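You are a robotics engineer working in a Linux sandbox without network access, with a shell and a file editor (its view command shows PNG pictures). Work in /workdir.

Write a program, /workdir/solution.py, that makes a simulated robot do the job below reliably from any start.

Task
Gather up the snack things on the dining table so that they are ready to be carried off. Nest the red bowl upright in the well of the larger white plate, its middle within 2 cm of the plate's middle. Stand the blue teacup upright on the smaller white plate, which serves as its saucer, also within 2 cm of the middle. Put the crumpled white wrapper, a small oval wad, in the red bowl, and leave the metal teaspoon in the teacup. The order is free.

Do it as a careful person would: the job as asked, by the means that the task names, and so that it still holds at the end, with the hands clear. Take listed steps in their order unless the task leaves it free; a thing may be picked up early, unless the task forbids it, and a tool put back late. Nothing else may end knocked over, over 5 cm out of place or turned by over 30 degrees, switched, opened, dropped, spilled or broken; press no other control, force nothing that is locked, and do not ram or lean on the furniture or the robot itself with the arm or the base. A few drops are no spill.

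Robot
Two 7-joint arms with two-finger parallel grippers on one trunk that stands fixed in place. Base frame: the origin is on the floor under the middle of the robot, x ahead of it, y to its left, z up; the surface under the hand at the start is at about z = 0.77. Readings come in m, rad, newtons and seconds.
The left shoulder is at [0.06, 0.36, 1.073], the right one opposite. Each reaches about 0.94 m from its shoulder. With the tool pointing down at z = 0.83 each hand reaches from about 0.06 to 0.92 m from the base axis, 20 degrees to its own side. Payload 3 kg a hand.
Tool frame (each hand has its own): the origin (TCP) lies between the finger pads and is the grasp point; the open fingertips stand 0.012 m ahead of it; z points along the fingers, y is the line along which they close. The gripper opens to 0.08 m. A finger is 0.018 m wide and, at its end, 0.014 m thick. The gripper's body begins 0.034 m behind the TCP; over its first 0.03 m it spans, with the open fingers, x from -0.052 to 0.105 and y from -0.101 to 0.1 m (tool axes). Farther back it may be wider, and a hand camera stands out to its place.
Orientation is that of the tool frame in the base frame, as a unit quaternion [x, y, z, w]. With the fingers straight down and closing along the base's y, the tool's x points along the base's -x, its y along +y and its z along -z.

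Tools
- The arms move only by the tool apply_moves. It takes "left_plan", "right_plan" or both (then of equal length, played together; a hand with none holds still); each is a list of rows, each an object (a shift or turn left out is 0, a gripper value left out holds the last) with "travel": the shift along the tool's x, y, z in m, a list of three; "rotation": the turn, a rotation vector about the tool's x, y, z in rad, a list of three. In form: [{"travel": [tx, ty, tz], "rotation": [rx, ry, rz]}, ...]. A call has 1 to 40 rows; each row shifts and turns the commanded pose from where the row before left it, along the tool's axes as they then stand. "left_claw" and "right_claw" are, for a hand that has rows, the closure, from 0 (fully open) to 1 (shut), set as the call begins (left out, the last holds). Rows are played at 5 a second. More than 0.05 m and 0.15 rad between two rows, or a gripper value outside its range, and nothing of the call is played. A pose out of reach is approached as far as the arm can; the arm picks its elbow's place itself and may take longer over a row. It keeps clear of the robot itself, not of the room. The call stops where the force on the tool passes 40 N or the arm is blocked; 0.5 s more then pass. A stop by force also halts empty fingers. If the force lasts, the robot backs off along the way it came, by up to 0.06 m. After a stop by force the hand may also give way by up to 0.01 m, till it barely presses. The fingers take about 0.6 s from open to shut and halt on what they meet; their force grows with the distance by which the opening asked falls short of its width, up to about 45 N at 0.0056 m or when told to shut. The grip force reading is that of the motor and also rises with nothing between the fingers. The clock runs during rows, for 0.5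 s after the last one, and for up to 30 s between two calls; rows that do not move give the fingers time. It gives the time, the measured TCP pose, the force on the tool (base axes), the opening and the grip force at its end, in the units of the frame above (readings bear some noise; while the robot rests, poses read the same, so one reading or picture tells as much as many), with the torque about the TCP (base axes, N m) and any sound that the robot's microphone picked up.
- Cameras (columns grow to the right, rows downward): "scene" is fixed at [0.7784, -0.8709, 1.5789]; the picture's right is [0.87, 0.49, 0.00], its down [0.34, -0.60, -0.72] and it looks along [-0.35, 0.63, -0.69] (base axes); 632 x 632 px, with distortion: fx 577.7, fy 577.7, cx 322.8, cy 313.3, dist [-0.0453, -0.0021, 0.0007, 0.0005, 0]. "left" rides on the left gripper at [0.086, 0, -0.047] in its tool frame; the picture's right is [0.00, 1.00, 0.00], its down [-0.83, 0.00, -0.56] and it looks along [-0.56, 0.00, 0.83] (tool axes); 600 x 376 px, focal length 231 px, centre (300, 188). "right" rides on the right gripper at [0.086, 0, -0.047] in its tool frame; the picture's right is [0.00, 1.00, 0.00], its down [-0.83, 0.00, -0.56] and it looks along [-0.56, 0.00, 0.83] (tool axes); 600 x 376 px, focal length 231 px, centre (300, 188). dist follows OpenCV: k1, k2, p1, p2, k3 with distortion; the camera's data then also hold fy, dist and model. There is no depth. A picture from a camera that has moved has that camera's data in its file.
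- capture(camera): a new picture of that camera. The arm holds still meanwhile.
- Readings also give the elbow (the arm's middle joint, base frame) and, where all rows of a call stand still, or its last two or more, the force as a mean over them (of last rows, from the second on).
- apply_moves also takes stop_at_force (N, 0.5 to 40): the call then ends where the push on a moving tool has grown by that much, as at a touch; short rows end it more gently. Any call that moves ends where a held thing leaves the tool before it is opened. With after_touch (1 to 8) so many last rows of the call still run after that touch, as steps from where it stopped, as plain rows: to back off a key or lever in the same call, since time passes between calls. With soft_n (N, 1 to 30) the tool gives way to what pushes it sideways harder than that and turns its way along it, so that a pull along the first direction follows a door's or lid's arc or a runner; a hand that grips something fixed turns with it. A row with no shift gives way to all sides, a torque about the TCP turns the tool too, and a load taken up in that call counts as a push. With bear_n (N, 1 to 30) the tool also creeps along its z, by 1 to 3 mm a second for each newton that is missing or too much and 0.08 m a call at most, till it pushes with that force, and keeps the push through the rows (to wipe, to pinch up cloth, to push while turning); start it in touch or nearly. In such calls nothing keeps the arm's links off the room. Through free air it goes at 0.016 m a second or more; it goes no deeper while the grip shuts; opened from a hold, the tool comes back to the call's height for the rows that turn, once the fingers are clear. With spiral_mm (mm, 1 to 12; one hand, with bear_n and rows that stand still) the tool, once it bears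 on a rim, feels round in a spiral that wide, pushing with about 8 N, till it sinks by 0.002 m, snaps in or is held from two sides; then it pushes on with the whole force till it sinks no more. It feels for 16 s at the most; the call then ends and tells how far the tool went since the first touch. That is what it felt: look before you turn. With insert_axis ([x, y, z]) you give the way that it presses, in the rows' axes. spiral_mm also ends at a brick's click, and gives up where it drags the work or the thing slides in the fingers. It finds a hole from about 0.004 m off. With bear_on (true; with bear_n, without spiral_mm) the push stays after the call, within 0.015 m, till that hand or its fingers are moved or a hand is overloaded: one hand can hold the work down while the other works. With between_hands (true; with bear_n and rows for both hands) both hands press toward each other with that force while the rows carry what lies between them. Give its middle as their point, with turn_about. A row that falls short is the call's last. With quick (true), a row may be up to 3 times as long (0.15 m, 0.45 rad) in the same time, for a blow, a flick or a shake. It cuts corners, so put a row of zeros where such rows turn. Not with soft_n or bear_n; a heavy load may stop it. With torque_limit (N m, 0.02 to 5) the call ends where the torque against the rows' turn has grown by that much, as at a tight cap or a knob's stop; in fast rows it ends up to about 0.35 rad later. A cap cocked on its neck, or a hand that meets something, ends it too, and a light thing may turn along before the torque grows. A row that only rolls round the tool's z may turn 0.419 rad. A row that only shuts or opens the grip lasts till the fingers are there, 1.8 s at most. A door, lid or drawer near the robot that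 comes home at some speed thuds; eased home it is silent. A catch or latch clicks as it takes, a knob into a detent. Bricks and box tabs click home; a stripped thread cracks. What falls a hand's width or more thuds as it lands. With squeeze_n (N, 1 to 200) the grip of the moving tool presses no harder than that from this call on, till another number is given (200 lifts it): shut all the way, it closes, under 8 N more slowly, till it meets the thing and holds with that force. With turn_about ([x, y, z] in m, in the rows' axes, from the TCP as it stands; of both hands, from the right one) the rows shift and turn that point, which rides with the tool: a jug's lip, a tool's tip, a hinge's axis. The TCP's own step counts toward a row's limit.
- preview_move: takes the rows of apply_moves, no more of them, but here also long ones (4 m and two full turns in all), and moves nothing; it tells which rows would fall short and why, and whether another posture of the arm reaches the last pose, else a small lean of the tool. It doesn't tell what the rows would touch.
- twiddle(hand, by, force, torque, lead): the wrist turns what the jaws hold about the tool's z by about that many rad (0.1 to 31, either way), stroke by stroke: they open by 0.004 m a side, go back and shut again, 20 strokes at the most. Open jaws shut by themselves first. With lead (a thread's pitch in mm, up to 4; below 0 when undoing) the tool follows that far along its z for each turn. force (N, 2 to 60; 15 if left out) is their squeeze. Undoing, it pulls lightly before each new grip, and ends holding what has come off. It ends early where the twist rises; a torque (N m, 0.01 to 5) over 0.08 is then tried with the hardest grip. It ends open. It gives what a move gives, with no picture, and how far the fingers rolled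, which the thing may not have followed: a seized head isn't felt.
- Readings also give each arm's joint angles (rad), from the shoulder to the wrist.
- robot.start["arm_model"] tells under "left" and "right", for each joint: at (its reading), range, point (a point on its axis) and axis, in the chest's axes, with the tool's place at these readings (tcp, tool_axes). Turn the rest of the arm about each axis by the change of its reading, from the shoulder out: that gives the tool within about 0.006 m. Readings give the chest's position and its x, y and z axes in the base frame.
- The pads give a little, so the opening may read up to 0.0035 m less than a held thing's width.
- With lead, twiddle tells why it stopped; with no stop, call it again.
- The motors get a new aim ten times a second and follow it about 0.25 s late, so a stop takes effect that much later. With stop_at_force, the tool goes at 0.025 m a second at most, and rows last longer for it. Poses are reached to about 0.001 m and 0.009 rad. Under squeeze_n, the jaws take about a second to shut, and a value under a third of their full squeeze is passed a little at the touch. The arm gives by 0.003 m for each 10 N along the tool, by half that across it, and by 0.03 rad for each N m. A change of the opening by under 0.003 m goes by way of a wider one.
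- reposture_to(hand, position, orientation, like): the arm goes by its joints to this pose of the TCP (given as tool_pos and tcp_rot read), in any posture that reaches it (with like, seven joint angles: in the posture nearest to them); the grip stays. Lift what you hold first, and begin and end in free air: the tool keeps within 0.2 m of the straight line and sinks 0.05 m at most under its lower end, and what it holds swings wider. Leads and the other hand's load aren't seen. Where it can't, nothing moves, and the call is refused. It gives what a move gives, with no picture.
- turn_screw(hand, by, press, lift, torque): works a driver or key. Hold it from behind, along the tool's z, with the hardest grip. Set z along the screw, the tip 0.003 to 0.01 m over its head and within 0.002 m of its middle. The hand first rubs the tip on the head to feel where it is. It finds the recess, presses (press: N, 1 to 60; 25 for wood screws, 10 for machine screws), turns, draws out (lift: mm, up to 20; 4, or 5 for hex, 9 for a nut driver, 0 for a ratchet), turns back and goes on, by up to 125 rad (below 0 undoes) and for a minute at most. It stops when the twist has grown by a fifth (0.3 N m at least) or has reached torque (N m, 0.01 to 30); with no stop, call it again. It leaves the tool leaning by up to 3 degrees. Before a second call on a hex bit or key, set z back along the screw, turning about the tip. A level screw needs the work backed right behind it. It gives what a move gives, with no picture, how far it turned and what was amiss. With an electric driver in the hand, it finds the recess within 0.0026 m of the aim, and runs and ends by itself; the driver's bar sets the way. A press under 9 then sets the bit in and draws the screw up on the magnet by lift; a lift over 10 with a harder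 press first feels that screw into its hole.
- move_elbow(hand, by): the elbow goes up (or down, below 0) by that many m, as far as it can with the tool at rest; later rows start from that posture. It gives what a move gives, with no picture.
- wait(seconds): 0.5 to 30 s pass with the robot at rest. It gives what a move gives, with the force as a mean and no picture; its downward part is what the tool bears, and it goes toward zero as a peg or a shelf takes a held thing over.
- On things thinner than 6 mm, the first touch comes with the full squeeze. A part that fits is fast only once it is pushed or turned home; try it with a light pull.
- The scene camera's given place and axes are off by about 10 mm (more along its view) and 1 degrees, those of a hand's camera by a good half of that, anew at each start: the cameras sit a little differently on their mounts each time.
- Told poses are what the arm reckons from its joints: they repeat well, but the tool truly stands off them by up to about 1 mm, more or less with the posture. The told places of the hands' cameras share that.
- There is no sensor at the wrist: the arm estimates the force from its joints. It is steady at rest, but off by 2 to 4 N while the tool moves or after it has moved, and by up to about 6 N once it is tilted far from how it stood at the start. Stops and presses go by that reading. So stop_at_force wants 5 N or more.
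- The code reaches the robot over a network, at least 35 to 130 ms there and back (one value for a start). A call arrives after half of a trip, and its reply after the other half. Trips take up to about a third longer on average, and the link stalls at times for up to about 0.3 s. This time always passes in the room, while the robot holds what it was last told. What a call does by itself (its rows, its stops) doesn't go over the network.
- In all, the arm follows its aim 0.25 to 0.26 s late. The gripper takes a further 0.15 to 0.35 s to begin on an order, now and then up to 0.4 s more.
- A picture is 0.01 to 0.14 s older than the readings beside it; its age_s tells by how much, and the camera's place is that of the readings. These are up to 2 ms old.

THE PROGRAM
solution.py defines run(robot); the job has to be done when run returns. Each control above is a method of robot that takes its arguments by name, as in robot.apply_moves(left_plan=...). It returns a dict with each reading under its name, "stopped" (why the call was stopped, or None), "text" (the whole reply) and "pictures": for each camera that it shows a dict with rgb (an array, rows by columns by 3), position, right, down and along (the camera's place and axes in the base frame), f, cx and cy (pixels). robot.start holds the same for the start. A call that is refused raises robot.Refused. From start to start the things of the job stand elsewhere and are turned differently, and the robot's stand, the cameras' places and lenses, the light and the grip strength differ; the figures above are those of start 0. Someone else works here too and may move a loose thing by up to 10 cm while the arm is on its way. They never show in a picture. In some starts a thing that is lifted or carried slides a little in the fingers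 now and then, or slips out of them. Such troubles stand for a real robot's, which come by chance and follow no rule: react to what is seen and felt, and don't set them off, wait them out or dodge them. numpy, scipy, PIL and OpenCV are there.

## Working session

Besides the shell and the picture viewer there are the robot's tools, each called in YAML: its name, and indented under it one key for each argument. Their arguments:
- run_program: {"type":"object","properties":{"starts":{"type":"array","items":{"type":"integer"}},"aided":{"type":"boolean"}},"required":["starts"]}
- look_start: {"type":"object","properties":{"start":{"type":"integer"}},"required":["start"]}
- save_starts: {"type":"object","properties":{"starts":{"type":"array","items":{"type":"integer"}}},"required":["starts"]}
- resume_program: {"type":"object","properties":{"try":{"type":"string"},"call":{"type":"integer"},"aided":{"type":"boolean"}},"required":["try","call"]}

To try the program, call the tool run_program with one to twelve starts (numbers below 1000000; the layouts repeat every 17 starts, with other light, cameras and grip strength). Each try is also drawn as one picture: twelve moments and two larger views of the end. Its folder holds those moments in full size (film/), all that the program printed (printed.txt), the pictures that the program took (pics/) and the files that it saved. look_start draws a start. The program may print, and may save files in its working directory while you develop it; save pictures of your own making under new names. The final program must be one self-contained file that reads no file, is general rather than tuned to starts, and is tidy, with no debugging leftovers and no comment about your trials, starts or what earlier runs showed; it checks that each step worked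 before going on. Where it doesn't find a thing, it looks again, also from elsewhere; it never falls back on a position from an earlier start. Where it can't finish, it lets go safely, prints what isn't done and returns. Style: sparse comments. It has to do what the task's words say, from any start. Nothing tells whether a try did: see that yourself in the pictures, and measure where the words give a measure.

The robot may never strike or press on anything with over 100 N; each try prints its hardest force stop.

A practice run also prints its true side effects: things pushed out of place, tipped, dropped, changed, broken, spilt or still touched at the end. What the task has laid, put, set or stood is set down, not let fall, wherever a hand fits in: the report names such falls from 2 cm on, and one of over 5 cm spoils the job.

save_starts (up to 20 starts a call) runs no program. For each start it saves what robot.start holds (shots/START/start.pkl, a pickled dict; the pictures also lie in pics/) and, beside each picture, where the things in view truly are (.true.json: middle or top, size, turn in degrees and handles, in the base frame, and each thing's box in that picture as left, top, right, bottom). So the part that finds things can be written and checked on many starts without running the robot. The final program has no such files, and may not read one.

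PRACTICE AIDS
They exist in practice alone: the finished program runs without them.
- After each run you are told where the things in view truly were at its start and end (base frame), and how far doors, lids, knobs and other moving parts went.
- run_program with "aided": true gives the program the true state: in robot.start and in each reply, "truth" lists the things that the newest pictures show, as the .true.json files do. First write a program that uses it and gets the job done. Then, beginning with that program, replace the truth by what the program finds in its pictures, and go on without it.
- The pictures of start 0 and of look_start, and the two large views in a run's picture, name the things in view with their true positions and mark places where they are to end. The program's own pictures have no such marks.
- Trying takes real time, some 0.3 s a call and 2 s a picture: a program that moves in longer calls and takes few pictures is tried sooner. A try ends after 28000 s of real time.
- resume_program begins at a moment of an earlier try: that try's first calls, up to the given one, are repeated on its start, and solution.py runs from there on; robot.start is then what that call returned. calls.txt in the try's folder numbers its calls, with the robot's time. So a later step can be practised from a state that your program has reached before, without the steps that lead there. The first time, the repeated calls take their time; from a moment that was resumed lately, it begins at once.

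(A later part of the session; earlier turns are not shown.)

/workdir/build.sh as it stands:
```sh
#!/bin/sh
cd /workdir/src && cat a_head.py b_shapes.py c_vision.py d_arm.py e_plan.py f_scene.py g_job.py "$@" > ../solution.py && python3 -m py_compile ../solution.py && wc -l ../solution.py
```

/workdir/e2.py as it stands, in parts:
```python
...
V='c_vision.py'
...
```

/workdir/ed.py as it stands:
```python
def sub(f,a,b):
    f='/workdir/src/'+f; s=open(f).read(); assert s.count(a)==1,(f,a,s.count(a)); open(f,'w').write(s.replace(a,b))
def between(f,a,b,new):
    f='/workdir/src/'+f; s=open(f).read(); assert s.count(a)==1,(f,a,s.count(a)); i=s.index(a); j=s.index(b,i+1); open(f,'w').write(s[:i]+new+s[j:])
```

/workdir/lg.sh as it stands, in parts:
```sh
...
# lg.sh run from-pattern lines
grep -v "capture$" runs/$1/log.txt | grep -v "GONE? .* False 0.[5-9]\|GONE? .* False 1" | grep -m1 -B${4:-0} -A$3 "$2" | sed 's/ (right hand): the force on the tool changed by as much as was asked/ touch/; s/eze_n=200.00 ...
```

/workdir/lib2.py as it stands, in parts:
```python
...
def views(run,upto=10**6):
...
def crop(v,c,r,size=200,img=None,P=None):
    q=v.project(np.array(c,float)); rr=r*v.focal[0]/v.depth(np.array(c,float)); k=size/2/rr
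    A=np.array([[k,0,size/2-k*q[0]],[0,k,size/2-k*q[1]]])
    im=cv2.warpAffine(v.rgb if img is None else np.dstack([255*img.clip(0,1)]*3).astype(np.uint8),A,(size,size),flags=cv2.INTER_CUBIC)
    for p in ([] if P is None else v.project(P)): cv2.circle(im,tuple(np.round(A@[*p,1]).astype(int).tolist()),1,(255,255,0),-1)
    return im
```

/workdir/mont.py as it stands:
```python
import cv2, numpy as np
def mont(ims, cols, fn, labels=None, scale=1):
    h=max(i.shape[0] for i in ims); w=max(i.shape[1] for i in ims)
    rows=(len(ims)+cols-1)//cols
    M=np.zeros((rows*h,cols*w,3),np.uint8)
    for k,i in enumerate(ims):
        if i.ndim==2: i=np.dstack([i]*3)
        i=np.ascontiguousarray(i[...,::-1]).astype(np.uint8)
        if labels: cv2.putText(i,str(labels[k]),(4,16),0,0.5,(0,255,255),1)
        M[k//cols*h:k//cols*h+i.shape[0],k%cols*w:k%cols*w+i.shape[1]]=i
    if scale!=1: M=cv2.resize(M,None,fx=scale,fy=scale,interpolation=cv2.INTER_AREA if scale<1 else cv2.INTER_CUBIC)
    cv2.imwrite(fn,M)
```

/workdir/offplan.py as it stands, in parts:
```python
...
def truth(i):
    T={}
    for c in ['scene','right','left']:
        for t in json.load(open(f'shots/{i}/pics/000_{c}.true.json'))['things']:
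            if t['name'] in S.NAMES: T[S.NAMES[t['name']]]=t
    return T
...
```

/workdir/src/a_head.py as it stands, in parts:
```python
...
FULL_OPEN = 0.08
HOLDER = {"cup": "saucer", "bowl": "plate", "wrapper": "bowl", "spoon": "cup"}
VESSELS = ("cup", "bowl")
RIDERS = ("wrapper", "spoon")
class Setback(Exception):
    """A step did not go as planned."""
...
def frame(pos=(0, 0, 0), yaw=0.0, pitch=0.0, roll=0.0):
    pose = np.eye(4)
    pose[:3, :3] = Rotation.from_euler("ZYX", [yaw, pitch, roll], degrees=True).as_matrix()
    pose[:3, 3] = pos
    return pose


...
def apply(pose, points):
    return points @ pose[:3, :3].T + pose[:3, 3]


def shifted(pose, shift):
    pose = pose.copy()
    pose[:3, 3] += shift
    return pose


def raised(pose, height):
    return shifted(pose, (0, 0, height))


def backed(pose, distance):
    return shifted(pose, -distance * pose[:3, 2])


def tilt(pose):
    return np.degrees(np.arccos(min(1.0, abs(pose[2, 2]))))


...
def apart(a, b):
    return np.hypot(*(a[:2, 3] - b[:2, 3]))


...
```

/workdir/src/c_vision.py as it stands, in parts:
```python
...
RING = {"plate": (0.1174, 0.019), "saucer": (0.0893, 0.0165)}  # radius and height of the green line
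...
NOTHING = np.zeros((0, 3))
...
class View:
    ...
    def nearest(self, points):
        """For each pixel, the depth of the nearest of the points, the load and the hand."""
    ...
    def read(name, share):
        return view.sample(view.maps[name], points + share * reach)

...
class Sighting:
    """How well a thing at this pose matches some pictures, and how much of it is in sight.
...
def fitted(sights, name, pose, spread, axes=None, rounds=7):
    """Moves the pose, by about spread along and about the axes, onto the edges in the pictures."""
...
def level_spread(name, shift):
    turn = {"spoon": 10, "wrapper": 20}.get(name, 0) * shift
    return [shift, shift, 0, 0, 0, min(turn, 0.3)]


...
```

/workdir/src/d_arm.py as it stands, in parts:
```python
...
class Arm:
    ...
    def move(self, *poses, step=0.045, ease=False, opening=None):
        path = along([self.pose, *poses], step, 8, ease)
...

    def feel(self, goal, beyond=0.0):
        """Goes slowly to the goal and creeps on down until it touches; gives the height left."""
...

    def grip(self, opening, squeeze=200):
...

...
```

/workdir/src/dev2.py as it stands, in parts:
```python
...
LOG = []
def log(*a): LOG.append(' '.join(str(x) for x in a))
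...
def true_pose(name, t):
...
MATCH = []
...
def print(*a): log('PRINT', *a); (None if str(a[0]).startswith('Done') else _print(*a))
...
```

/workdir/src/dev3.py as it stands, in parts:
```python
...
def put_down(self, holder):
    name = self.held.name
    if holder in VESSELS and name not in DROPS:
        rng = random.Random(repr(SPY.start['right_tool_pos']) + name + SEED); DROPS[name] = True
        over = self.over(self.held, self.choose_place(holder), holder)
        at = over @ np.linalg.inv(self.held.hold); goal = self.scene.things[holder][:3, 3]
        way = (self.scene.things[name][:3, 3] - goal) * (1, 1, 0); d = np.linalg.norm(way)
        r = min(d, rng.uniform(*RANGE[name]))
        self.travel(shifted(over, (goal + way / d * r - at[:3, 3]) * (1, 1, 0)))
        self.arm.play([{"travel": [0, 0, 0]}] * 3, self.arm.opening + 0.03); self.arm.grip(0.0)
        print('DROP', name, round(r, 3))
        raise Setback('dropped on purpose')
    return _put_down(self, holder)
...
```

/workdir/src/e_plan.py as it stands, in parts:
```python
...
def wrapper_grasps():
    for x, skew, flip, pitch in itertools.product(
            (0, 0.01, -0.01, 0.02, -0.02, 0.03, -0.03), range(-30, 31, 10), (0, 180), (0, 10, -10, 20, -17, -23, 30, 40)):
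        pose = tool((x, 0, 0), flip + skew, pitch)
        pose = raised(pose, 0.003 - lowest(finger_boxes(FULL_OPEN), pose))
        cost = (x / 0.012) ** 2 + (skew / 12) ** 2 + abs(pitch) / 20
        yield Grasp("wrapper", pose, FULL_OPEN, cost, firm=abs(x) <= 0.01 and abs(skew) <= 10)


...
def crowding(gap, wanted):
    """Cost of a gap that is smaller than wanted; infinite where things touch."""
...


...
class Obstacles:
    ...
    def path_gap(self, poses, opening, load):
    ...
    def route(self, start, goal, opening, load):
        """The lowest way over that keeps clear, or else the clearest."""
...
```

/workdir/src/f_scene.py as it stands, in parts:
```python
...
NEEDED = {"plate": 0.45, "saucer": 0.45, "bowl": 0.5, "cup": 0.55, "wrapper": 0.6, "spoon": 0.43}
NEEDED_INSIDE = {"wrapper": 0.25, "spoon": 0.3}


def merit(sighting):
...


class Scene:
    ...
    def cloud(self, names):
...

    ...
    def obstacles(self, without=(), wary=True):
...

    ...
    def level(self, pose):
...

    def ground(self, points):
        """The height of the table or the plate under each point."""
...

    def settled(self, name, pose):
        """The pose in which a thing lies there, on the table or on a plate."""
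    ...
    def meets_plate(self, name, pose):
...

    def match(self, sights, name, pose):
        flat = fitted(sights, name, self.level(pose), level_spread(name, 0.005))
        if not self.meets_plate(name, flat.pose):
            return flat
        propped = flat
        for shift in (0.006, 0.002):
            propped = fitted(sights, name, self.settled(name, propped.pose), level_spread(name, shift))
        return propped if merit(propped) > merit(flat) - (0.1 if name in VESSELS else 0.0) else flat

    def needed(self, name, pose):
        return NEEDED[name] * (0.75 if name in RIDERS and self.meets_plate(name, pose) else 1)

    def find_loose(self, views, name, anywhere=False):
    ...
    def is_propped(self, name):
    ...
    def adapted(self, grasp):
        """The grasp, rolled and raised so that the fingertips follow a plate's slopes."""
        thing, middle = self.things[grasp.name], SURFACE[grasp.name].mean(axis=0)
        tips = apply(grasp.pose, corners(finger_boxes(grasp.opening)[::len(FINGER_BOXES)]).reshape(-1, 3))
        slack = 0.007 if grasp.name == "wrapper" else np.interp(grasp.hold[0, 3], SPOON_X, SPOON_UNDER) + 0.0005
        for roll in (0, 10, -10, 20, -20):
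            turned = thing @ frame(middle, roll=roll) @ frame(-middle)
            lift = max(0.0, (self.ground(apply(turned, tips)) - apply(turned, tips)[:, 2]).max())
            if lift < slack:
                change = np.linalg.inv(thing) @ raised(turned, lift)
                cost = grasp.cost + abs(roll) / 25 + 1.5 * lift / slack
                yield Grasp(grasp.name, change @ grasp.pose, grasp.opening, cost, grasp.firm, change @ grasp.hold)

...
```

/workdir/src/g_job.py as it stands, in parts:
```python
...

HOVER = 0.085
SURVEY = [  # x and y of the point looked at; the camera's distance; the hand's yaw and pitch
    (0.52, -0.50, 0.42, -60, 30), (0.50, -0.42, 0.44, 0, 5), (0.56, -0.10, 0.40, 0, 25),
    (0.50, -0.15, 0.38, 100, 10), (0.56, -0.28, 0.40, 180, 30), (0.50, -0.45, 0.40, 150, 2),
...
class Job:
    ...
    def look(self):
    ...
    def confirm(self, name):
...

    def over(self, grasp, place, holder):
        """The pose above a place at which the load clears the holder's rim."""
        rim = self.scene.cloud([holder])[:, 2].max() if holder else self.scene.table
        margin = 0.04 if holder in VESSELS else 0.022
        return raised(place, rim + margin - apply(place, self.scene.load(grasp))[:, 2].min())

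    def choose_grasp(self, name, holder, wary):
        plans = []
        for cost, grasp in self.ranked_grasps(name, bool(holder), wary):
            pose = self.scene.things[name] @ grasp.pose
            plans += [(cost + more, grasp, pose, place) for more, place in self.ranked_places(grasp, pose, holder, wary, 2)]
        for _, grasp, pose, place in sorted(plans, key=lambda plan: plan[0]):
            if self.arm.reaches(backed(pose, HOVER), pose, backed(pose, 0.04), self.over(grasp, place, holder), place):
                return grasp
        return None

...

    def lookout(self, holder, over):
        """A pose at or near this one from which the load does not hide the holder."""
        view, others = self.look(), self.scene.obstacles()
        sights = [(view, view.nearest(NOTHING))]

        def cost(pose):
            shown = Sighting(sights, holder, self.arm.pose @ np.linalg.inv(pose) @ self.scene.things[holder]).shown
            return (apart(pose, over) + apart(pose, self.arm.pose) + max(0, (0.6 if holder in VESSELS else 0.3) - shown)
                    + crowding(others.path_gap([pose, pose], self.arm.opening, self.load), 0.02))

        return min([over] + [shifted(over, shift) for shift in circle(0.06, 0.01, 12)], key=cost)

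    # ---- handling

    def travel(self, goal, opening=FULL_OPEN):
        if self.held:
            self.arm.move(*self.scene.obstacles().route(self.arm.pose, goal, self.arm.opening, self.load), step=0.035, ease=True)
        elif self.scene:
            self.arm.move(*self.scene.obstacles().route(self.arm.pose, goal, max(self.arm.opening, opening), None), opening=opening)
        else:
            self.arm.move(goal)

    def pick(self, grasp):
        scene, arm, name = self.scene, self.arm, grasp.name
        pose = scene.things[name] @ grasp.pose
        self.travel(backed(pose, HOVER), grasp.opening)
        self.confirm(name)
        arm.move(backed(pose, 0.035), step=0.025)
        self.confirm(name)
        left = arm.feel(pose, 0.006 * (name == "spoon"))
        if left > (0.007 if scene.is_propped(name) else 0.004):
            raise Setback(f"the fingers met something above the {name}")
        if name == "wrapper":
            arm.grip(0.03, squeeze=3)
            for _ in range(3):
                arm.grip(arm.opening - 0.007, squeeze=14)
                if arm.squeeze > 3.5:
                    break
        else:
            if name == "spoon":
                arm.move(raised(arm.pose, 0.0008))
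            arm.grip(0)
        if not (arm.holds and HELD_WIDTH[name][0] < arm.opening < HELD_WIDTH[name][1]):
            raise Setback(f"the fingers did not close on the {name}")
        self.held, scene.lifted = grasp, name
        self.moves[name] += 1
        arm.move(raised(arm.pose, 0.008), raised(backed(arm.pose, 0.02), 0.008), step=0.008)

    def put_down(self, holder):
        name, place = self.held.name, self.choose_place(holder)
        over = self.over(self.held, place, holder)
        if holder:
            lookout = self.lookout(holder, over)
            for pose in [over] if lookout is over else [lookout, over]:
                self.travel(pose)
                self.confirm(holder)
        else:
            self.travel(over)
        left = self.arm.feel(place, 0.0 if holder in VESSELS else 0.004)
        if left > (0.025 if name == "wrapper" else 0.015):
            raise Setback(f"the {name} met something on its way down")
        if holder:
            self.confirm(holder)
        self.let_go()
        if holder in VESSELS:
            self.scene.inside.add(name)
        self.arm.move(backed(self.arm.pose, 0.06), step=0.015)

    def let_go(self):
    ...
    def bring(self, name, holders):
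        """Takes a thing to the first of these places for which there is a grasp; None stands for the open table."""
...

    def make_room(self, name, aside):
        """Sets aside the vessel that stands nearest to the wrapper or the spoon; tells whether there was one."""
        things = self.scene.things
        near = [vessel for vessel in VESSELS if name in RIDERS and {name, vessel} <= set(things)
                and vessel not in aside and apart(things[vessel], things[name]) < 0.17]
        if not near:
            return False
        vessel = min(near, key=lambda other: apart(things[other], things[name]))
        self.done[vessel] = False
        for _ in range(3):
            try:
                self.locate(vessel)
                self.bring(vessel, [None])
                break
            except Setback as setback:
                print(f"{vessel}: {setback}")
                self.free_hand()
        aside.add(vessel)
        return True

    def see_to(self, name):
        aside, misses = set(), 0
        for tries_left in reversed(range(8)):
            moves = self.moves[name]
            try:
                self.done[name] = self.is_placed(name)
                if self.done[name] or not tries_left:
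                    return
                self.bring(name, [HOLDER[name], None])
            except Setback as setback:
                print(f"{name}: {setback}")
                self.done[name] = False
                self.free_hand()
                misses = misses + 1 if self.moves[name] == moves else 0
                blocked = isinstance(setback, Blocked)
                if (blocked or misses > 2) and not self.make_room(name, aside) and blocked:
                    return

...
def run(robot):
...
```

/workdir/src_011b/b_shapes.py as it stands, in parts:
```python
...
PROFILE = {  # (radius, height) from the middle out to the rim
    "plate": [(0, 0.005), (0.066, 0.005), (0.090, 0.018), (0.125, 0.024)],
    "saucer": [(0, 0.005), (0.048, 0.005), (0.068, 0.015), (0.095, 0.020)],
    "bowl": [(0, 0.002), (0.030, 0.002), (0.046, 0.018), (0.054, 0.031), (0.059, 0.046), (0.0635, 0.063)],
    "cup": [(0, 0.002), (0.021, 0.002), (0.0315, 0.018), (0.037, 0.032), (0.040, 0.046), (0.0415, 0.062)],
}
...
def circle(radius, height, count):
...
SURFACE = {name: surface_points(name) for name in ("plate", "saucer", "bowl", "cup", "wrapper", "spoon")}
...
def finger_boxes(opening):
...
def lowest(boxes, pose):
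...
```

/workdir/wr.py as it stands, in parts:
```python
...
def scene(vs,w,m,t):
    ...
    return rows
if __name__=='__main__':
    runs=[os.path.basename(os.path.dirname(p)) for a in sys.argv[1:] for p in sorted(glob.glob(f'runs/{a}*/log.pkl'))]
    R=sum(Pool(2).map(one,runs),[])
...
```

```bash
cd /workdir && for s in 17 22 25 27 28; do echo "== $s"; awk '/DROP wrapper/{p=1} /DROP spoon/{p=0} p' runs/012_start$s/log.txt | grep "FIND wrapper\|GRASP wrapper.*\[\|PRINT\|GRASP bowl None" | grep -v "FIND wrapper . False" | sed "s/\['.*'\]//; s/a move was stopped.*/LOST/; s/ [0-9.]*s$//" | head -11 | cut -c1-150; done
cat > t9.py <<'E'
from lib2 import *
ims=[]
for s in (17,22,25,27,28):
    L=open(f'runs/012_start{s}/log.txt').read().split('\n'); i=[k for k,l in enumerate(L) if 'DROP wrapper' in l][0]
    ns=[int(l.split()[0]) for l in L[i:] if l.endswith(' capture')][:3]
    vs,w,m,t=views(f'012_start{s}',ns[-1])
    ims.append(np.vstack([crop(v,v.truth['wrapper']['centre'],0.1,200) for v in vs if v.n in ns[:2]]))
cv2.imwrite('v.png',np.hstack(ims)[...,::-1])
E
python3 t9.py
```

```text
== 17
PRINT DROP wrapper 0.098
PRINT wrapper: dropped on purpose
   FIND wrapper 1 True  [ 0.433 -0.182  0.786] 11 26 err 12.4 yaw -1 tilt 29
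   FIND wrapper 2 True  [ 0.436 -0.174  0.77 ] -173 0 err 4.3 yaw 175 tilt 29
PRINT wrapper: there is no room to take the wrapper
   GRASP bowl None True ([-0.03, -0.052, 0.05, 150.0, -0.0, -14.826], 0.0, [0.38, -0.16, 0.82, 149.83, 0.0, -14.83])
   FIND wrapper 1 True  [ 0.424 -0.184  0.77 ] 147 0 err 5.6 yaw 171 tilt 21
   FIND wrapper 2 True  [ 0.424 -0.185  0.77 ] 149 0 err 5.9 yaw 173 tilt 21
   GRASP wrapper None True ([-0.02, 0.0, 0.016, 200.0, 10.0, 0.0], 6.1, [0.44, -0.19, 0.79, -11.38, 10.0, 0.0])
PRINT wrapper: LOST
   FIND wrapper 1 True  [ 0.415 -0.175  0.783] 134 15 err 5.7 yaw -178 tilt 19
== 22
PRINT DROP wrapper 0.121
PRINT wrapper: dropped on purpose
   FIND wrapper 1 True  [ 0.477 -0.166  0.77 ] 15 0 err 5.1 yaw 176 tilt 161
   FIND wrapper 2 True  [ 0.478 -0.166  0.77 ] 14 0 err 4.2 yaw 175 tilt 161
   GRASP wrapper None True ([-0.02, 0.0, 0.015, 20.0, 0.0, 0.0], 5.6, [0.46, -0.17, 0.78, 34.42, 0.0, 0.0])
PRINT wrapper: LOST
   FIND wrapper 1 True  [ 0.483 -0.162  0.77 ] 23 0 err 3.7 yaw -175 tilt 171
   GRASP wrapper None True ([-0.02, 0.0, 0.015, 10.0, 0.0, 0.0], 3.5, [0.46, -0.17, 0.78, 32.9, 0.0, 0.0])
   FIND wrapper 1 True  [ 0.543 -0.202  0.77 ] 28 0 err 4.9 yaw -173 tilt 171
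   GRASP wrapper bowl True ([0.0, 0.0, 0.015, 0.0, 0.0, 0.0], 0.0, [0.54, -0.2, 0.78, 27.54, 0.0, 0.0])
== 25
PRINT DROP wrapper 0.078
PRINT wrapper: dropped on purpose
   FIND wrapper 1 True  [ 0.48  -0.17   0.776] 13 17 err 2.1 yaw 178 tilt 161
   FIND wrapper 2 True  [ 0.48  -0.169  0.776] 13 18 err 2.4 yaw 178 tilt 161
   GRASP wrapper None True ([-0.0, 0.002, 0.022, -20.0, -10.0, 0.0], np.float64(4.6), [0.48, -0.17, 0.8, -9.22, -3.5, 16.92])
PRINT wrapper: LOST
   FIND wrapper 1 True  [ 0.482 -0.166  0.78 ] 11 24 err 3.8 yaw 177 tilt 161
   FIND wrapper 2 True  [ 0.482 -0.167  0.78 ] 13 24 err 2.9 yaw 179 tilt 161
   GRASP wrapper bowl True ([-0.0, 0.001, 0.018, 168.429, -8.124, 9.947], np.float64(2.1), [0.48, -0.17, 0.8, 186.07, -12.14, -14.33])
== 27
PRINT DROP wrapper 0.078
PRINT wrapper: dropped on purpose
   FIND wrapper 1 True  [ 0.408 -0.13   0.786] 154 22 err 11.4 yaw -8 tilt 23
   FIND wrapper 2 True  [ 0.411 -0.125  0.784] 164 21 err 6.5 yaw 2 tilt 23
   GRASP wrapper None True ([0.03, 0.001, 0.022, 20.0, 40.0, -0.0], np.float64(11.8), [0.38, -0.11, 0.81, 196.23, 27.04, 19.92])
PRINT wrapper: the fingers did not close on the wrapper
   FIND wrapper 1 True  [ 0.434 -0.133  0.783] 161 20 err 12.7 yaw -2 tilt 12
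   FIND wrapper 2 True  [ 0.437 -0.127  0.782] 168 19 err 5.4 yaw 5 tilt 12
   GRASP wrapper None True ([-0.03, 0.002, 0.023, 160.0, 40.0, 0.0], np.float64(12.1), [0.47, -0.13, 0.81, -43.79, 28.92, -19.55])
PRINT wrapper: the fingers did not close on the wrapper
   FIND wrapper 1 True  [ 0.42  -0.115  0.77 ] 162 0 err 4.5 yaw -0 tilt 12
== 28
PRINT DROP wrapper 0.11
PRINT wrapper: dropped on purpose
   FIND wrapper 1 True  [ 0.424 -0.11   0.77 ] 137 0 err 15.5 yaw 161 tilt 25
   FIND wrapper 2 True  [ 0.431 -0.1    0.77 ] 155 0 err 4.1 yaw 179 tilt 25
PRINT wrapper: there is no room to take the wrapper
   GRASP bowl None True ([-0.03, 0.052, 0.05, 30.0, 0.0, -14.826], 0.0, [0.41, 0.03, 0.82, 30.02, 0.0, -14.83])
   FIND wrapper 1 True  [ 0.422 -0.109  0.786] 143 21 err 14.9 yaw 172 tilt 22
   FIND wrapper 2 True  [ 0.428 -0.109  0.788] 149 12 err 12.9 yaw 178 tilt 22
   GRASP wrapper bowl True ([0.0, -0.0, 0.015, 0.0, 0.0, -0.0], 0.0, [0.43, -0.11, 0.8, 149.15, 4.29, 11.31])
PRINT wrapper: the wrapper is not where it was
   FIND wrapper 2 True  [ 0.427 -0.099  0.77 ] 146 0 err 4.7 yaw 175 tilt 22
```

View /workdir/v.png

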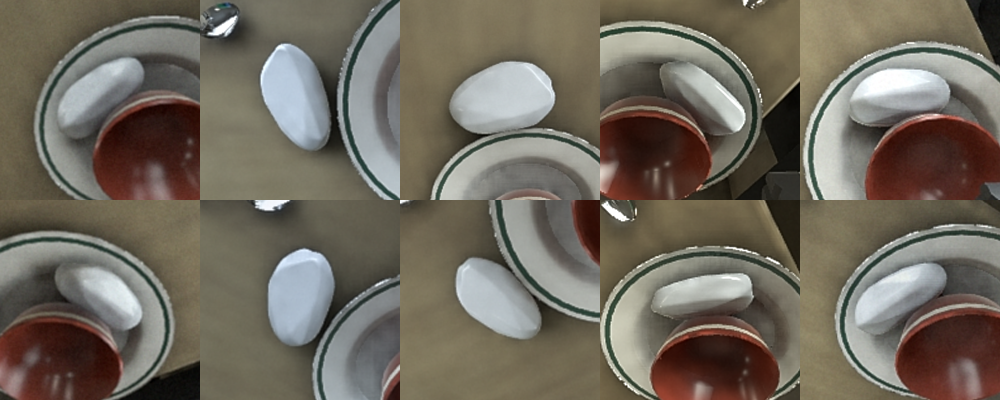

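```bash
cd /workdir && for s in 25 26; do echo "== $s"; awk '/DROP spoon/{p=1} p' runs/012_start$s/log.txt | grep "FIND spoon\|GRASP .*\[\|PRINT\|FIND cup\|NESTED spoon" | sed "s/a move was stopped.*/LOST/; s/ [0-9.]*s$//; s/np.float64//; s/'//g" | head -27 | cut -c1-160; done
cat > t10.py <<'E'
from lib2 import *
ims=[]
for s in (17,18,21,22,25,26,27,28):
    L=open(f'runs/012_start{s}/log.txt').read().split('\n'); i=[k for k,l in enumerate(L) if 'DROP spoon' in l][0]
    ns=[int(l.split()[0]) for l in L[i:] if l.endswith(' capture')][:3]
    vs,w,m,t=views(f'012_start{s}',ns[-1])
    ims.append(np.vstack([crop(v,v.truth['spoon']['centre'],0.1,160) for v in vs if v.n in ns[:2]]))
cv2.imwrite('v.png',np.hstack(ims)[...,::-1])
E
python3 t10.py
```

```text
== 25
PRINT DROP spoon 0.055
PRINT spoon: dropped on purpose
   FIND spoon 1 True [0.37/1.0, 0.31/0.6, 0.20/0.6, 0.11/0.4, 0.39/1.0] [ 0.47  -0.491  0.77 ] 94 0 err 16.9 yaw 10 tilt 15
   FIND spoon 2 True [0.30/1.3, 0.31/1.3, 0.26/1.3, 0.26/1.3, 0.35/2.0] [ 0.468 -0.47   0.779] 92 1 err 3.9 yaw 8 tilt 15
   GRASP spoon None True ([0.004, -0.001, 0.024, 45.0, 30.0, 0.0], (5.9), [0.47, -0.47, 0.8, 136.1, 28.98, -1.16])
PRINT spoon: the spoon is not where it was
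   FIND spoon 1 True [0.36/1.0, 0.29/0.6, 0.01/0.2, 0.53/1.0] [ 0.468 -0.474  0.779] 91 3 err 1.1 yaw 7 tilt 15
   FIND spoon 2 True [0.33/1.3, 0.33/1.3, 0.22/1.4, 0.22/1.4, 0.38/2.0] [ 0.472 -0.474  0.77 ] 89 0 err 4.9 yaw 5 tilt 15
PRINT spoon: there is no room to take the spoon
   FIND cup 1 True [0.27/0.9, 0.20/1.0, 0.20/0.8, 0.13/1.0, 0.91/1.0] [ 0.511 -0.543  0.775] 75 0 err 3.0 yaw 1 tilt 0
   GRASP cup None True ([0.01, -0.039, 0.049, 195.0, 0.0, -5.356], 0.0, [0.55, -0.54, 0.82, -89.99, 0.0, -5.36])
   FIND spoon 1 True [0.49/1.0, 0.48/1.0, 0.24/1.0, 0.12/1.0, 0.48/1.0] [ 0.467 -0.474  0.78 ] 83 1 err 0.5 yaw -1 tilt 15
   FIND spoon 2 True [0.42/2.0, 0.39/2.0, 0.28/1.5, 0.24/1.4, 0.42/2.0] [ 0.466 -0.473  0.77 ] 83 0 err 1.1 yaw -1 tilt 15
PRINT spoon: there is no room to take the spoon
   FIND cup 1 True [0.96/1.0, 0.13/1.0, 0.03/1.0, 0.08/0.8, 0.96/1.0] [ 0.664 -0.662  0.77 ] 69 0 err 2.1 yaw -0 tilt 0
   FIND spoon 1 True [0.43/1.0, 0.22/1.0, 0.13/0.8, 0.43/1.0] [ 0.459 -0.476  0.77 ] 75 0 err 7.8 yaw -9 tilt 15
   GRASP cup saucer True ([0.028, 0.028, 0.049, 315.0, 0.0, -5.356], 0.0, [0.65, -0.63, 0.82, 23.91, 0.0, -5.36])
   FIND cup 1 True [0.23/1.0, 0.23/1.0, 0.17/1.0, 0.15/0.8, 0.96/1.0] [ 0.507 -0.539  0.775] 75 0 err 3.0 yaw -2 tilt 0
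   FIND spoon 1 True [0.35/1.0, 0.29/0.6, 0.02/0.3, 0.34/1.0] [ 0.446 -0.465  0.781] 58 13 err 22.8 yaw -26 tilt 15
   FIND spoon 2 False [0.31/2.0, 0.32/1.3, 0.25/1.3, 0.23/1.4, 0.32/1.3]
   FIND cup 1 True [0.69/0.9, 0.25/1.0, 0.16/1.0, 0.09/0.7, 0.69/0.9] [ 0.507 -0.541  0.775] 75 0 err 1.4 yaw -2 tilt 0
   NESTED spoon 0.24/0.4
   FIND spoon 1 False [0.32/0.6, 0.27/0.8, 0.12/1.0, 0.00/0.0, 0.32/0.6]
   FIND cup 1 True [0.69/0.9, 0.25/1.0, 0.16/1.0, 0.09/0.7, 0.69/0.9] [ 0.507 -0.541  0.775] 75 0 err 1.6 yaw -2 tilt 0
   NESTED spoon 0.24/0.5
   FIND spoon 2 False [0.28/1.4, 0.27/2.0, 0.24/1.5, 0.23/1.6, 0.28/1.4]
   FIND cup 1 True [0.31/1.0, 0.20/1.0, 0.13/1.0, 0.08/1.0, 0.86/0.9] [ 0.507 -0.539  0.775] 75 0 err 3.3 yaw -2 tilt 0
== 26
PRINT DROP spoon 0.057
PRINT spoon: dropped on purpose
   FIND spoon 1 False [0.19/1.0, 0.17/1.0, 0.18/1.0, 0.15/0.8, 0.15/0.5]
   FIND cup 1 True [0.25/1.0, 0.22/1.0, 0.18/1.0, 0.89/1.0] [ 0.562 -0.544  0.775] 75 0 err 2.0 yaw 2 tilt 0
   NESTED spoon 0.28/0.8
   FIND spoon 2 False [0.18/1.1, 0.16/1.5, 0.15/1.3, 0.15/1.6, 0.14/1.0]
   FIND cup 1 True [0.61/1.0, 0.20/1.0, 0.17/1.0, 0.06/1.0, 0.62/1.0] [ 0.562 -0.545  0.775] 75 0 err 1.0 yaw 2 tilt 0
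   NESTED spoon 0.25/0.7
   FIND spoon 1 False [0.16/1.0, 0.15/1.0, 0.15/1.0, 0.14/1.0, 0.15/0.5]
   FIND cup 1 True [0.61/1.0, 0.20/1.0, 0.17/1.0, 0.06/1.0, 0.62/1.0] [ 0.562 -0.545  0.775] 75 0 err 1.1 yaw 2 tilt 0
   NESTED spoon 0.25/0.9
   FIND spoon 2 True [0.38/1.5, 0.16/1.5, 0.15/1.7, 0.14/1.8, 0.13/1.1] [ 0.562 -0.496  0.782] -79 9 err 18.9 yaw 20 tilt 29
   GRASP spoon cup True ([-0.028, 0.0, 0.016, 180.0, 25.0, 0.0], (0.4), [0.56, -0.47, 0.8, 100.83, 16.47, -0.0])
PRINT spoon: the spoon is not where it was
   FIND spoon 1 False [0.18/0.5, 0.16/1.0, 0.13/1.0, 0.11/0.7, 0.14/0.5]
   FIND cup 1 True [0.81/1.0, 0.22/0.8, 0.21/1.0, 0.08/1.0, 0.81/1.0] [ 0.562 -0.545  0.775] 75 0 err 0.8 yaw 2 tilt 0
   NESTED spoon 0.13/0.8
   FIND spoon 2 True [0.43/1.0, 0.13/2.0, 0.13/2.0, 0.13/1.7, 0.43/0.9] [ 0.542 -0.493  0.782] -98 9 err 3.6 yaw 1 tilt 29
   GRASP spoon cup True ([-0.036, -0.0, 0.015, 180.0, 15.0, 0.0], (1.1), [0.55, -0.46, 0.8, 81.86, 6.47, 0.0])
PRINT spoon: the cup is not where it was
   FIND cup 1 False [0.22/1.0, 0.19/0.6]
   FIND cup 2 False [0.24/1.9, 0.15/2.0, 0.13/1.0, 0.07/1.0, 0.13/1.2]
   FIND cup 1 False [0.22/1.0, 0.14/1.0, 0.07/1.0, 0.07/1.0, 0.11/0.6]
   FIND cup 2 False [0.22/1.0, 0.16/1.8, 0.14/1.8, 0.12/1.1, 0.15/1.0]
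   FIND cup 1 False [0.25/0.9, 0.21/0.8, 0.18/0.8, 0.12/1.0, 0.16/0.4]
   FIND cup 2 False [0.20/1.5, 0.18/1.0, 0.14/1.9, 0.12/1.0, 0.16/0.9]
   FIND cup 1 False [0.28/1.0, 0.18/1.0, 0.16/1.0, 0.14/1.0, 0.18/0.5]
```

View /workdir/v.png

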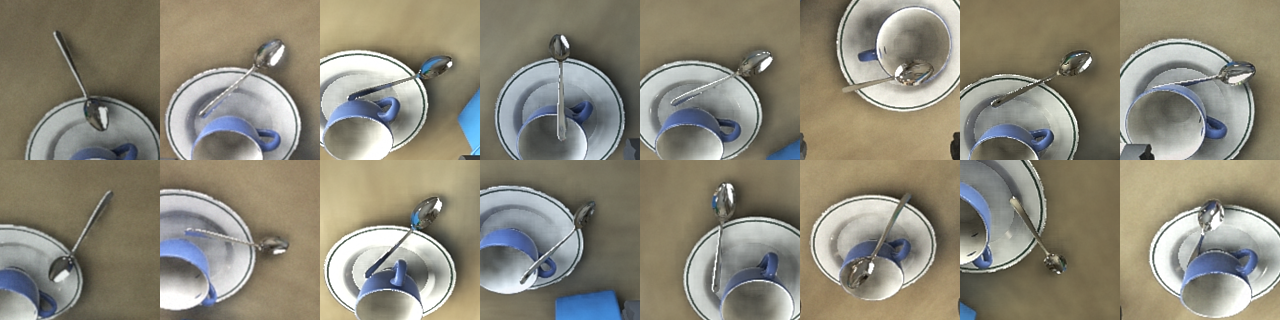

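```bash
cd /workdir && awk '/GRASP spoon cup True \(\[-0.036/{p=1} p' runs/012_start26/log.txt | grep -v "capture$\|FIND cup . False" | sed 's/ (right hand): the force on the tool changed by as much as was asked/ touch/; s/eze_n=200.00 //; s/stopped in //; s/np.float64//' | head -22 | cut -c1-150; cat > t11.py <<'E'
from lib2 import *
L=open('runs/012_start26/log.txt').read().split('\n'); i=[k for k,l in enumerate(L) if 'GRASP spoon cup True ([-0.036' in l][0]
ns=[int(l.split()[0]) for l in L[i:] if l.endswith(' capture')][:12]
vs,w,m,t=views('012_start26',ns[-1]); ims=[crop(v,v.truth['cup']['centre'],0.11,200) for v in vs if v.n in ns]
print(ns,[v.truth['cup']['tilt'] for v in vs if v.n in ns])
cv2.imwrite('v.png',np.vstack([np.hstack(ims[:6]),np.hstack(ims[6:])])[...,::-1])
E
python3 t11.py
```

```text
   GRASP spoon cup True ([-0.036, -0.0, 0.015, 180.0, 15.0, 0.0], (1.1), [0.55, -0.46, 0.8, 81.86, 6.47, 0.0]) 0.2s
194 294.2 r 5 _claw=0.62 [0.5482, -0.4517, 0.8876] w 0.0302 0.0 F [1.8, -1.1, -0.9]    
   GONE? spoon False 0.43/0.61 shift 3.6 err 3.6 yaw 1 tilt 29 z 0.956
196 295.7 r 4  [0.5469, -0.4561, 0.8369] w 0.0302 0.0 F [2.3, -1.0, -1.6]    
   GONE? spoon False 0.23/0.53 shift 5.2 err 3.6 yaw 1 tilt 29 z 0.906
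198 301.1 r 25 force=6.00 [0.5468, -0.4596, 0.8023] w 0.0302 0.1 F [2.7, -3.4, 4.1]  row 24 touch  
199 302.1 r 2  [0.5467, -0.4599, 0.8029] w 0.03 0.2 F [3.6, -2.7, 4.0]    
200 303.6 r 3 _claw=1.00 [0.5468, -0.4596, 0.803] w 0.0075 28.3 F [3.4, -0.6, 2.7]    
201 305.4 r 6  [0.5466, -0.4571, 0.8292] w 0.0075 27.7 F [1.9, -1.7, -0.8] rel[34, 0, -19] tilt 23   
   PLACE cup [0.577, -0.49, 0.867, 75.0, -25.0, -0.0] 0.0s
204 307.9 r 8  [0.577, -0.4911, 0.9482] w 0.0075 28.3 F [1.2, -1.4, -1.2] rel[33, 0, -19] tilt 11   
   GONE? cup True 0.02/0.28 shift 2.5 err 10.6 yaw 17 tilt 0 z 0.963
PRINT spoon: the cup is not where it was
206 309.6 r 5  [0.5765, -0.4903, 0.9985] w 0.0075 27.7 F [1.0, -1.8, -1.0] rel[33, 1, -19] tilt 11   
208 312.6 r 12  [0.5648, -0.5385, 0.9957] w 0.0075 27.9 F [2.1, -1.4, -0.5] rel[33, 0, -19] tilt 38   
211 318.5 r 25  [0.5416, -0.5051, 1.0112] w 0.0075 28.0 F [2.0, -1.8, -0.3] rel[33, 0, -19] tilt 27   
214 322.6 r 14  [0.4579, -0.5418, 1.042] w 0.0075 28.2 F [1.8, -0.1, 0.1] rel[33, -1, -19] tilt 17   
217 328.8 r 24  [0.6039, -0.613, 1.0089] w 0.0075 28.1 F [2.5, 0.4, -1.2] rel[33, 0, -19] tilt 17   
220 338.0 r 39  [0.5297, -0.5173, 1.1052] w 0.0075 27.3 F [0.9, -1.3, -1.9] rel[33, 0, -19] tilt 46   
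223 342.2 r 16  [0.3673, -0.4201, 1.0998] w 0.0075 27.4 F [2.7, -2.8, -0.2] rel[33, 0, -18] tilt 22   
226 346.7 r 17  [0.5515, -0.0989, 1.086] w 0.0075 28.4 F [1.5, -2.2, -0.7] rel[33, 0, -19] tilt 41   
   FIND cup 1 True ['0.22/1.0', '0.17/1.0', '0.16/0.7', '0.00/0.3', '0.66/0.6'] [ 0.552 -0.548  0.775] 57 0 err 1.4 yaw -1 tilt 0 0.3s
[195, 197, 203, 205, 209, 212, 215, 218, 221, 224, 227, 230] [0, 0, 0, 0, 0, 0, 0, 0, 0, 0, 0, 0]
```

View /workdir/v.png

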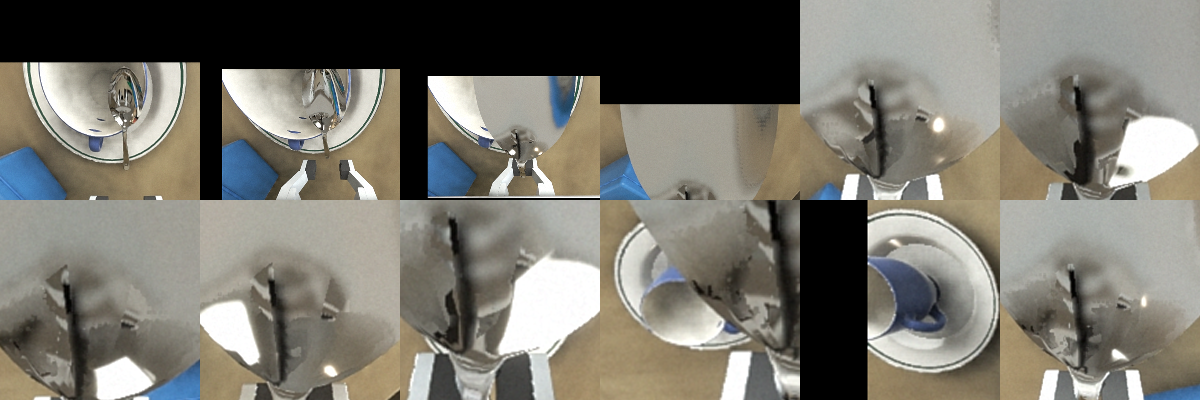

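```bash
cd /workdir && cat > e4.py <<'E'
from ed import *
F='f_scene.py'; J='g_job.py'
between(F,'    def match(','    def needed','''    def cuts_plate(self, name, pose):
        """Whether a thing at this pose would reach farther under a plate's rim than there is room."""
        points = apply(pose, SURFACE[name])
        for plate in set(RING) & set(self.things):
            inward = PROFILE[plate][-1][0] - np.hypot(*(points - self.things[plate][:3, 3])[:, :2].T)
            if np.minimum(inward, points[:, 2] - self.ground(points) + 0.004).max() > 0.007:
                return True
        return False

    def match(self, sights, name, pose):
        flat = fitted(sights, name, self.level(pose), level_spread(name, 0.005))
        if not self.meets_plate(name, flat.pose):
            return flat
        propped = flat
        for shift in (0.008, 0.004, 0.002):
            propped = fitted(sights, name, self.settled(name, propped.pose), level_spread(name, shift))
        if name in VESSELS:
            return propped if merit(propped) > merit(flat) - 0.1 else flat
        return propped if self.cuts_plate(name, flat.pose) else max(flat, propped, key=merit)

''')
sub(F,'''slack = 0.007 if''','''slack = 0.007 if''')
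sub(F,'''1.5 * lift / slack''','''2.5 * lift / slack''')
sub('e_plan.py','''pose = raised(pose, 0.003 - lowest(''','''pose = raised(pose, 0.0015 - lowest(''')
between(J,'    def over(','    def choose_grasp','''    def over(self, grasp, place, holder):
        """The pose above a place at which the load clears the holder's rim; the soft wrapper only just."""
        rim = self.scene.cloud([holder])[:, 2].max() if holder else self.scene.table
        low = min(apply(place, self.scene.load(grasp))[:, 2].min(), lowest(finger_boxes(FULL_OPEN / 2), place))
        return raised(place, rim + (0.005 if holder == "bowl" else 0.04) - low)

''')
between(J,'    def lookout(','    # ---- handling','''    def lookout(self, holder, over):
        """A pose from which to check the holder's place and then go straight to the pose over it."""
        view, others = self.look(), self.scene.obstacles()
        sights = [(view, view.nearest(NOTHING))]

        def cost(pose):
            shown = Sighting(sights, holder, self.arm.pose @ np.linalg.inv(pose) @ self.scene.things[holder]).shown
            gap = others.path_gap([pose, over], self.arm.opening, self.load)
            return (apart(pose, over) + apart(pose, self.arm.pose) + max(0, (0.6 if holder == "cup" else 0.3) - shown)
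                    + crowding(gap, 0.003 if holder == "bowl" else 0.02))

        if holder == "bowl":
            return min((shifted(over, shift) for shift in circle(0.125, 0, 12)), key=cost)
        return min([over] + [shifted(over, shift) for shift in circle(0.06, 0.01, 12)], key=cost)

''')
between(J,'    def travel(','        elif self.scene:','''    def travel(self, goal, opening=FULL_OPEN):
        if self.held:
            load = np.vstack([self.load, self.load + (0, 0, SLIDE)]) if self.held.name in VESSELS else self.load
            self.arm.move(*self.scene.obstacles().route(self.arm.pose, goal, self.arm.opening, load), step=0.035, ease=True)
''')
between(J,'        left = arm.feel(pose, 0.006','        if not (arm.holds and HELD','''        propped = scene.is_propped(name)
        if arm.feel(pose, 0.006 * (name == "spoon" or name == "wrapper" and propped)) > (0.007 if propped else 0.004):
            raise Setback(f"the fingers met something above the {name}")
        if name in RIDERS and arm.reading["stopped"]:
            arm.move(raised(arm.pose, 0.0008))
        if name == "wrapper":
            arm.grip(0.03, squeeze=3)
            for _ in range(3):
                arm.grip(arm.opening - 0.007, squeeze=14)
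                if arm.squeeze > 3.5:
                    break
        else:
            arm.grip(0)
''')
sub(J,'''raised(backed(arm.pose, 0.02), 0.008), step=0.008)''','''raised(backed(arm.pose, 0.02), 0.008 + SLIDE * (name in VESSELS)), step=0.008)''')
between(J,'        if holder:\n            lookout =','        if holder:\n            self.confirm(holder)\n        self.let_go()','''        lookout = self.lookout(holder, over) if holder else over
        self.travel(lookout)
        if lookout is not over:
            self.confirm(holder)
            self.arm.move(over, step=0.025, ease=True)
        if holder:
            self.confirm(holder)
        if self.arm.feel(place, 0.0 if holder in VESSELS else 0.004) > (0.015 if name == "spoon" else SLIDE + 0.007):
            raise Setback(f"the {name} met something on its way down")
''')
sub(J,'''HOVER = 0.085
''','''HOVER = 0.085
SLIDE = 0.02  # how far a thing may slide down in the fingers and still be held
''')
sub(J,'''    def make_room(self, name, aside):''','''    def make_room(self, name, aside, within):''')
sub(J,'''apart(things[vessel], things[name]) < 0.17]''','''apart(things[vessel], things[name]) < within]''')
sub(J,'''                self.bring(name, [HOLDER[name], None])
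''','''                if not (self.scene.is_propped(name) and self.make_room(name, aside, 0.125)):
                    self.bring(name, [HOLDER[name], None])
''')
sub(J,'''not self.make_room(name, aside) and blocked''','''not self.make_room(name, aside, 0.17) and blocked''')
sub(J,'reversed(range(8))','reversed(range(9))')
E
python3 e4.py && sed -i "s/^SEED = .*/SEED = 'b'; RANGE = {'wrapper': (0.06, 0.14), 'spoon': (0.045, 0.11)}/; s/self.travel(shifted(over, (goal + way \/ d \* r - at\[:3, 3\]) \* (1, 1, 0)))/self.travel(shifted(over, (goal + way \/ d * r - at[:3, 3]) * (1, 1, 0) + (0, 0, 0.012)))/" src/dev3.py && ./build.sh dev2.py dev3.py && cat > sp.py <<'E'
"""two-view and single-view matches of dropped things against the truth"""
from wr import *
def one(run):
    out=[]; L=open(f'runs/{run}/log.txt').read().split('\n'); vs,w,m,t=views(run); sc=scene(vs,w,m,t)
    for name in S.RIDERS:
        i=[k for k,l in enumerate(L) if 'DROP '+name in l]
        if not i: continue
        ns=[int(l.split()[0]) for l in L[i[0]:] if l.endswith(' capture')][:2]; V=[v for v in vs if v.n in ns]; T=V[-1].truth
        sc.things={n:S.true_pose(n,x) for n,x in T.items() if x['tilt']<6 or n==name}; c=np.array(T[name]['centre'])
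        for n in S.VESSELS: sc.things[n][2,3]=t+0.005
        for n in S.RING: sc.things[n][2,3]=t
        sc.things[name]=S.frame((c[0]+0.03,c[1]-0.02,t),0); S.MATCH.clear(); S.SPY=type('R',(),{'truth':T}); S.LOG.clear()
        ok=sc.find_loose(V,name); p=sc.things[name]; mid=S.apply(p,np.array([0,0,0.0155 if name=='wrapper' else 0.006]))
        out.append(f"{run[4:]} {name} {ok} {S.LOG[-1].split('[')[1].split(']')[0]} d {((mid-c)*1000).round()} tilt {S.tilt(p):.0f}/{T[name]['tilt']}".replace("'",''))
    return out
if __name__=='__main__':
    runs=[os.path.basename(os.path.dirname(p)) for a in sys.argv[1:] for p in sorted(glob.glob(f'runs/{a}*/log.pkl'))]
    print('\n'.join(sorted(sum(Pool(2).map(one,runs),[]),key=lambda l:l.split()[1])))
E
OMP_NUM_THREADS=1 python3 sp.py 012 2>&1 | tail -20
```

```text
1507 ../solution.py
start17 spoon True 0.62/2.0, 0.62/2.0, 0.61/2.0, 0.13/1.9, 0.21/2.0 d [-0. -1. -2.] tilt 9/10
start18 spoon False 0.28/1.2, 0.27/1.2, 0.29/2.0, 0.32/2.0, 0.16/0.8 d [ 30. -20. -14.] tilt 0/15
start21 spoon True 0.46/1.9, 0.45/1.9, 0.31/1.2, 0.25/1.2, 0.17/1.7 d [  5.  -5. -14.] tilt 0/15
start22 spoon False 0.30/1.6, 0.26/1.3, 0.26/1.3, 0.21/2.0, 0.12/0.8 d [ 30. -20. -39.] tilt 0/44
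start25 spoon False 0.32/1.3, 0.25/1.3, 0.15/1.2, 0.13/1.0, 0.15/1.4 d [ 30. -20. -14.] tilt 0/15
start26 spoon True 0.33/1.3, 0.30/1.4, 0.16/2.0, 0.12/1.6, 0.13/1.1 d [-11.  -8. -36.] tilt 9/29
start27 spoon True 0.62/1.6, 0.62/2.0, 0.32/2.0, 0.15/1.3, 0.12/1.0 d [  4.   0. -12.] tilt 0/13
start28 spoon True 0.43/1.5, 0.19/1.9, 0.16/1.8, 0.17/1.8, 0.15/1.1 d [ 0.  2. -1.] tilt 7/10
start17 wrapper True 0.59/1.6, 0.60/1.7, 0.60/1.6, 0.59/1.6, 0.58/1.6 d [-2. -2.  2.] tilt 22/29
start18 wrapper True 0.82/2.0, 0.82/2.0, 0.42/1.0, 0.36/1.4, 0.31/2.0 d [-2. -2.  1.] tilt 0/0
start21 wrapper True 0.60/1.6, 0.60/1.6, 0.59/1.6, 0.60/1.6, 0.60/1.6 d [-0. -2.  2.] tilt 20/26
start22 wrapper True 0.73/1.9, 0.73/2.0, 0.69/1.9, 0.67/1.9, 0.25/2.0 d [-2. -4.  2.] tilt 0/161
start25 wrapper True 0.81/1.8, 0.81/2.0, 0.81/2.0, 0.81/2.0, 0.81/2.0 d [-2. -4. 11.] tilt 24/161
start26 wrapper True 0.63/2.0, 0.69/2.0, 0.69/2.0, 0.69/2.0, 0.69/2.0 d [-2. -1.  1.] tilt 0/0
start27 wrapper True 0.62/1.6, 0.58/1.7, 0.62/1.6, 0.62/1.6, 0.57/1.7 d [-4.  3.  2.] tilt 19/23
start28 wrapper True 0.56/1.8, 0.55/1.8, 0.53/1.7, 0.50/1.7, 0.50/1.7 d [-6. -9.  4.] tilt 21/25
```

```bash
cd /workdir && cat > e5.py <<'E'
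from ed import *
F='f_scene.py'
between(F,'    def cuts_plate(','    def needed','''    def overlap(self, name, pose):
        """How far a thing at this pose reaches in over or under a plate's rim."""
        points = apply(pose, SURFACE[name])
        return max(PROFILE[plate][-1][0] - np.hypot(*(points - self.things[plate][:3, 3])[:, :2].T).min()
                   for plate in set(RING) & set(self.things))

    def match(self, sights, name, pose):
        flat = fitted(sights, name, self.level(pose), level_spread(name, 0.005))
        if not self.meets_plate(name, flat.pose):
            return flat
        propped = flat
        for shift in (0.008, 0.004, 0.002):
            propped = fitted(sights, name, self.settled(name, propped.pose), level_spread(name, shift))
        if name in VESSELS:
            return propped if merit(propped) > merit(flat) - 0.1 else flat
        leaning = propped
        for shift in (0.006, 0.004) if len(sights) > 1 else ():
            leaning = fitted(sights, name, leaning.pose, [shift, shift, 1.5 * shift, 25 * shift, 20 * shift, 12 * shift], leaning.pose)
        if merit(leaning) > merit(propped) + 0.05:
            propped = leaning
        return propped if self.overlap(name, flat.pose) > TUCKS_UNDER[name] else max(flat, propped, key=merit)

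''')
sub(F,'''NEEDED_INSIDE = {"wrapper": 0.25, "spoon": 0.3}
''','''NEEDED_INSIDE = {"wrapper": 0.3, "spoon": 0.3}
TUCKS_UNDER = {"wrapper": 0.016, "spoon": 0.028}  # how far each fits under a plate's rim
''')
E
python3 e5.py && ./build.sh dev2.py dev3.py && OMP_NUM_THREADS=1 python3 sp.py 012 2>&1 | tail -20
```

```text
1510 ../solution.py
start17 spoon True 0.62/2.0, 0.62/2.0, 0.61/2.0, 0.13/1.9, 0.45/2.0 d [-0. -1. -2.] tilt 9/10
start18 spoon True 0.28/1.2, 0.27/1.2, 0.29/2.0, 0.42/2.0, 0.16/0.8 d [ 0.  1. -2.] tilt 16/15
start21 spoon True 0.45/1.9, 0.44/1.9, 0.45/2.0, 0.25/1.2, 0.17/1.7 d [ 3.  1. -5.] tilt 21/15
start22 spoon False 0.30/1.6, 0.29/0.9, 0.29/0.9, 0.21/2.0, 0.12/0.8 d [ 30. -20. -39.] tilt 0/44
start25 spoon False 0.32/1.3, 0.25/1.3, 0.15/1.2, 0.13/1.0, 0.15/1.4 d [ 30. -20. -14.] tilt 0/15
start26 spoon True 0.33/1.3, 0.39/1.1, 0.16/2.0, 0.12/1.6, 0.13/1.1 d [ 13.  -3. -48.] tilt 32/29
start27 spoon True 0.61/2.0, 0.62/2.0, 0.32/2.0, 0.15/1.3, 0.12/1.0 d [ 0.  0. -0.] tilt 13/13
start28 spoon True 0.43/1.5, 0.19/1.9, 0.16/1.8, 0.17/1.8, 0.15/1.1 d [ 0.  2. -1.] tilt 7/10
start17 wrapper True 0.71/1.8, 0.70/1.8, 0.71/1.8, 0.71/1.7, 0.70/1.8 d [ -2.   0. -10.] tilt 33/29
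start18 wrapper True 0.82/2.0, 0.82/2.0, 0.42/1.0, 0.36/1.4, 0.31/2.0 d [-2. -2.  1.] tilt 0/0
start21 wrapper True 0.72/1.7, 0.72/1.6, 0.72/1.6, 0.72/1.6, 0.73/1.6 d [-11.  -6.   1.] tilt 27/26
start22 wrapper True 0.73/1.9, 0.73/2.0, 0.69/1.9, 0.67/1.9, 0.25/2.0 d [-2. -4.  2.] tilt 0/161
start25 wrapper True 0.81/1.8, 0.81/2.0, 0.81/2.0, 0.81/2.0, 0.81/2.0 d [-2. -4. 11.] tilt 24/161
start26 wrapper True 0.82/2.0, 0.69/2.0, 0.69/2.0, 0.69/2.0, 0.69/2.0 d [-2. -8.  3.] tilt 45/0
start27 wrapper True 0.73/2.0, 0.71/2.0, 0.74/1.9, 0.73/1.9, 0.74/1.9 d [-7. -3. -8.] tilt 59/23
start28 wrapper True 0.63/1.8, 0.61/1.8, 0.60/1.8, 0.61/1.8, 0.62/1.8 d [-8. -5.  4.] tilt 29/25
```

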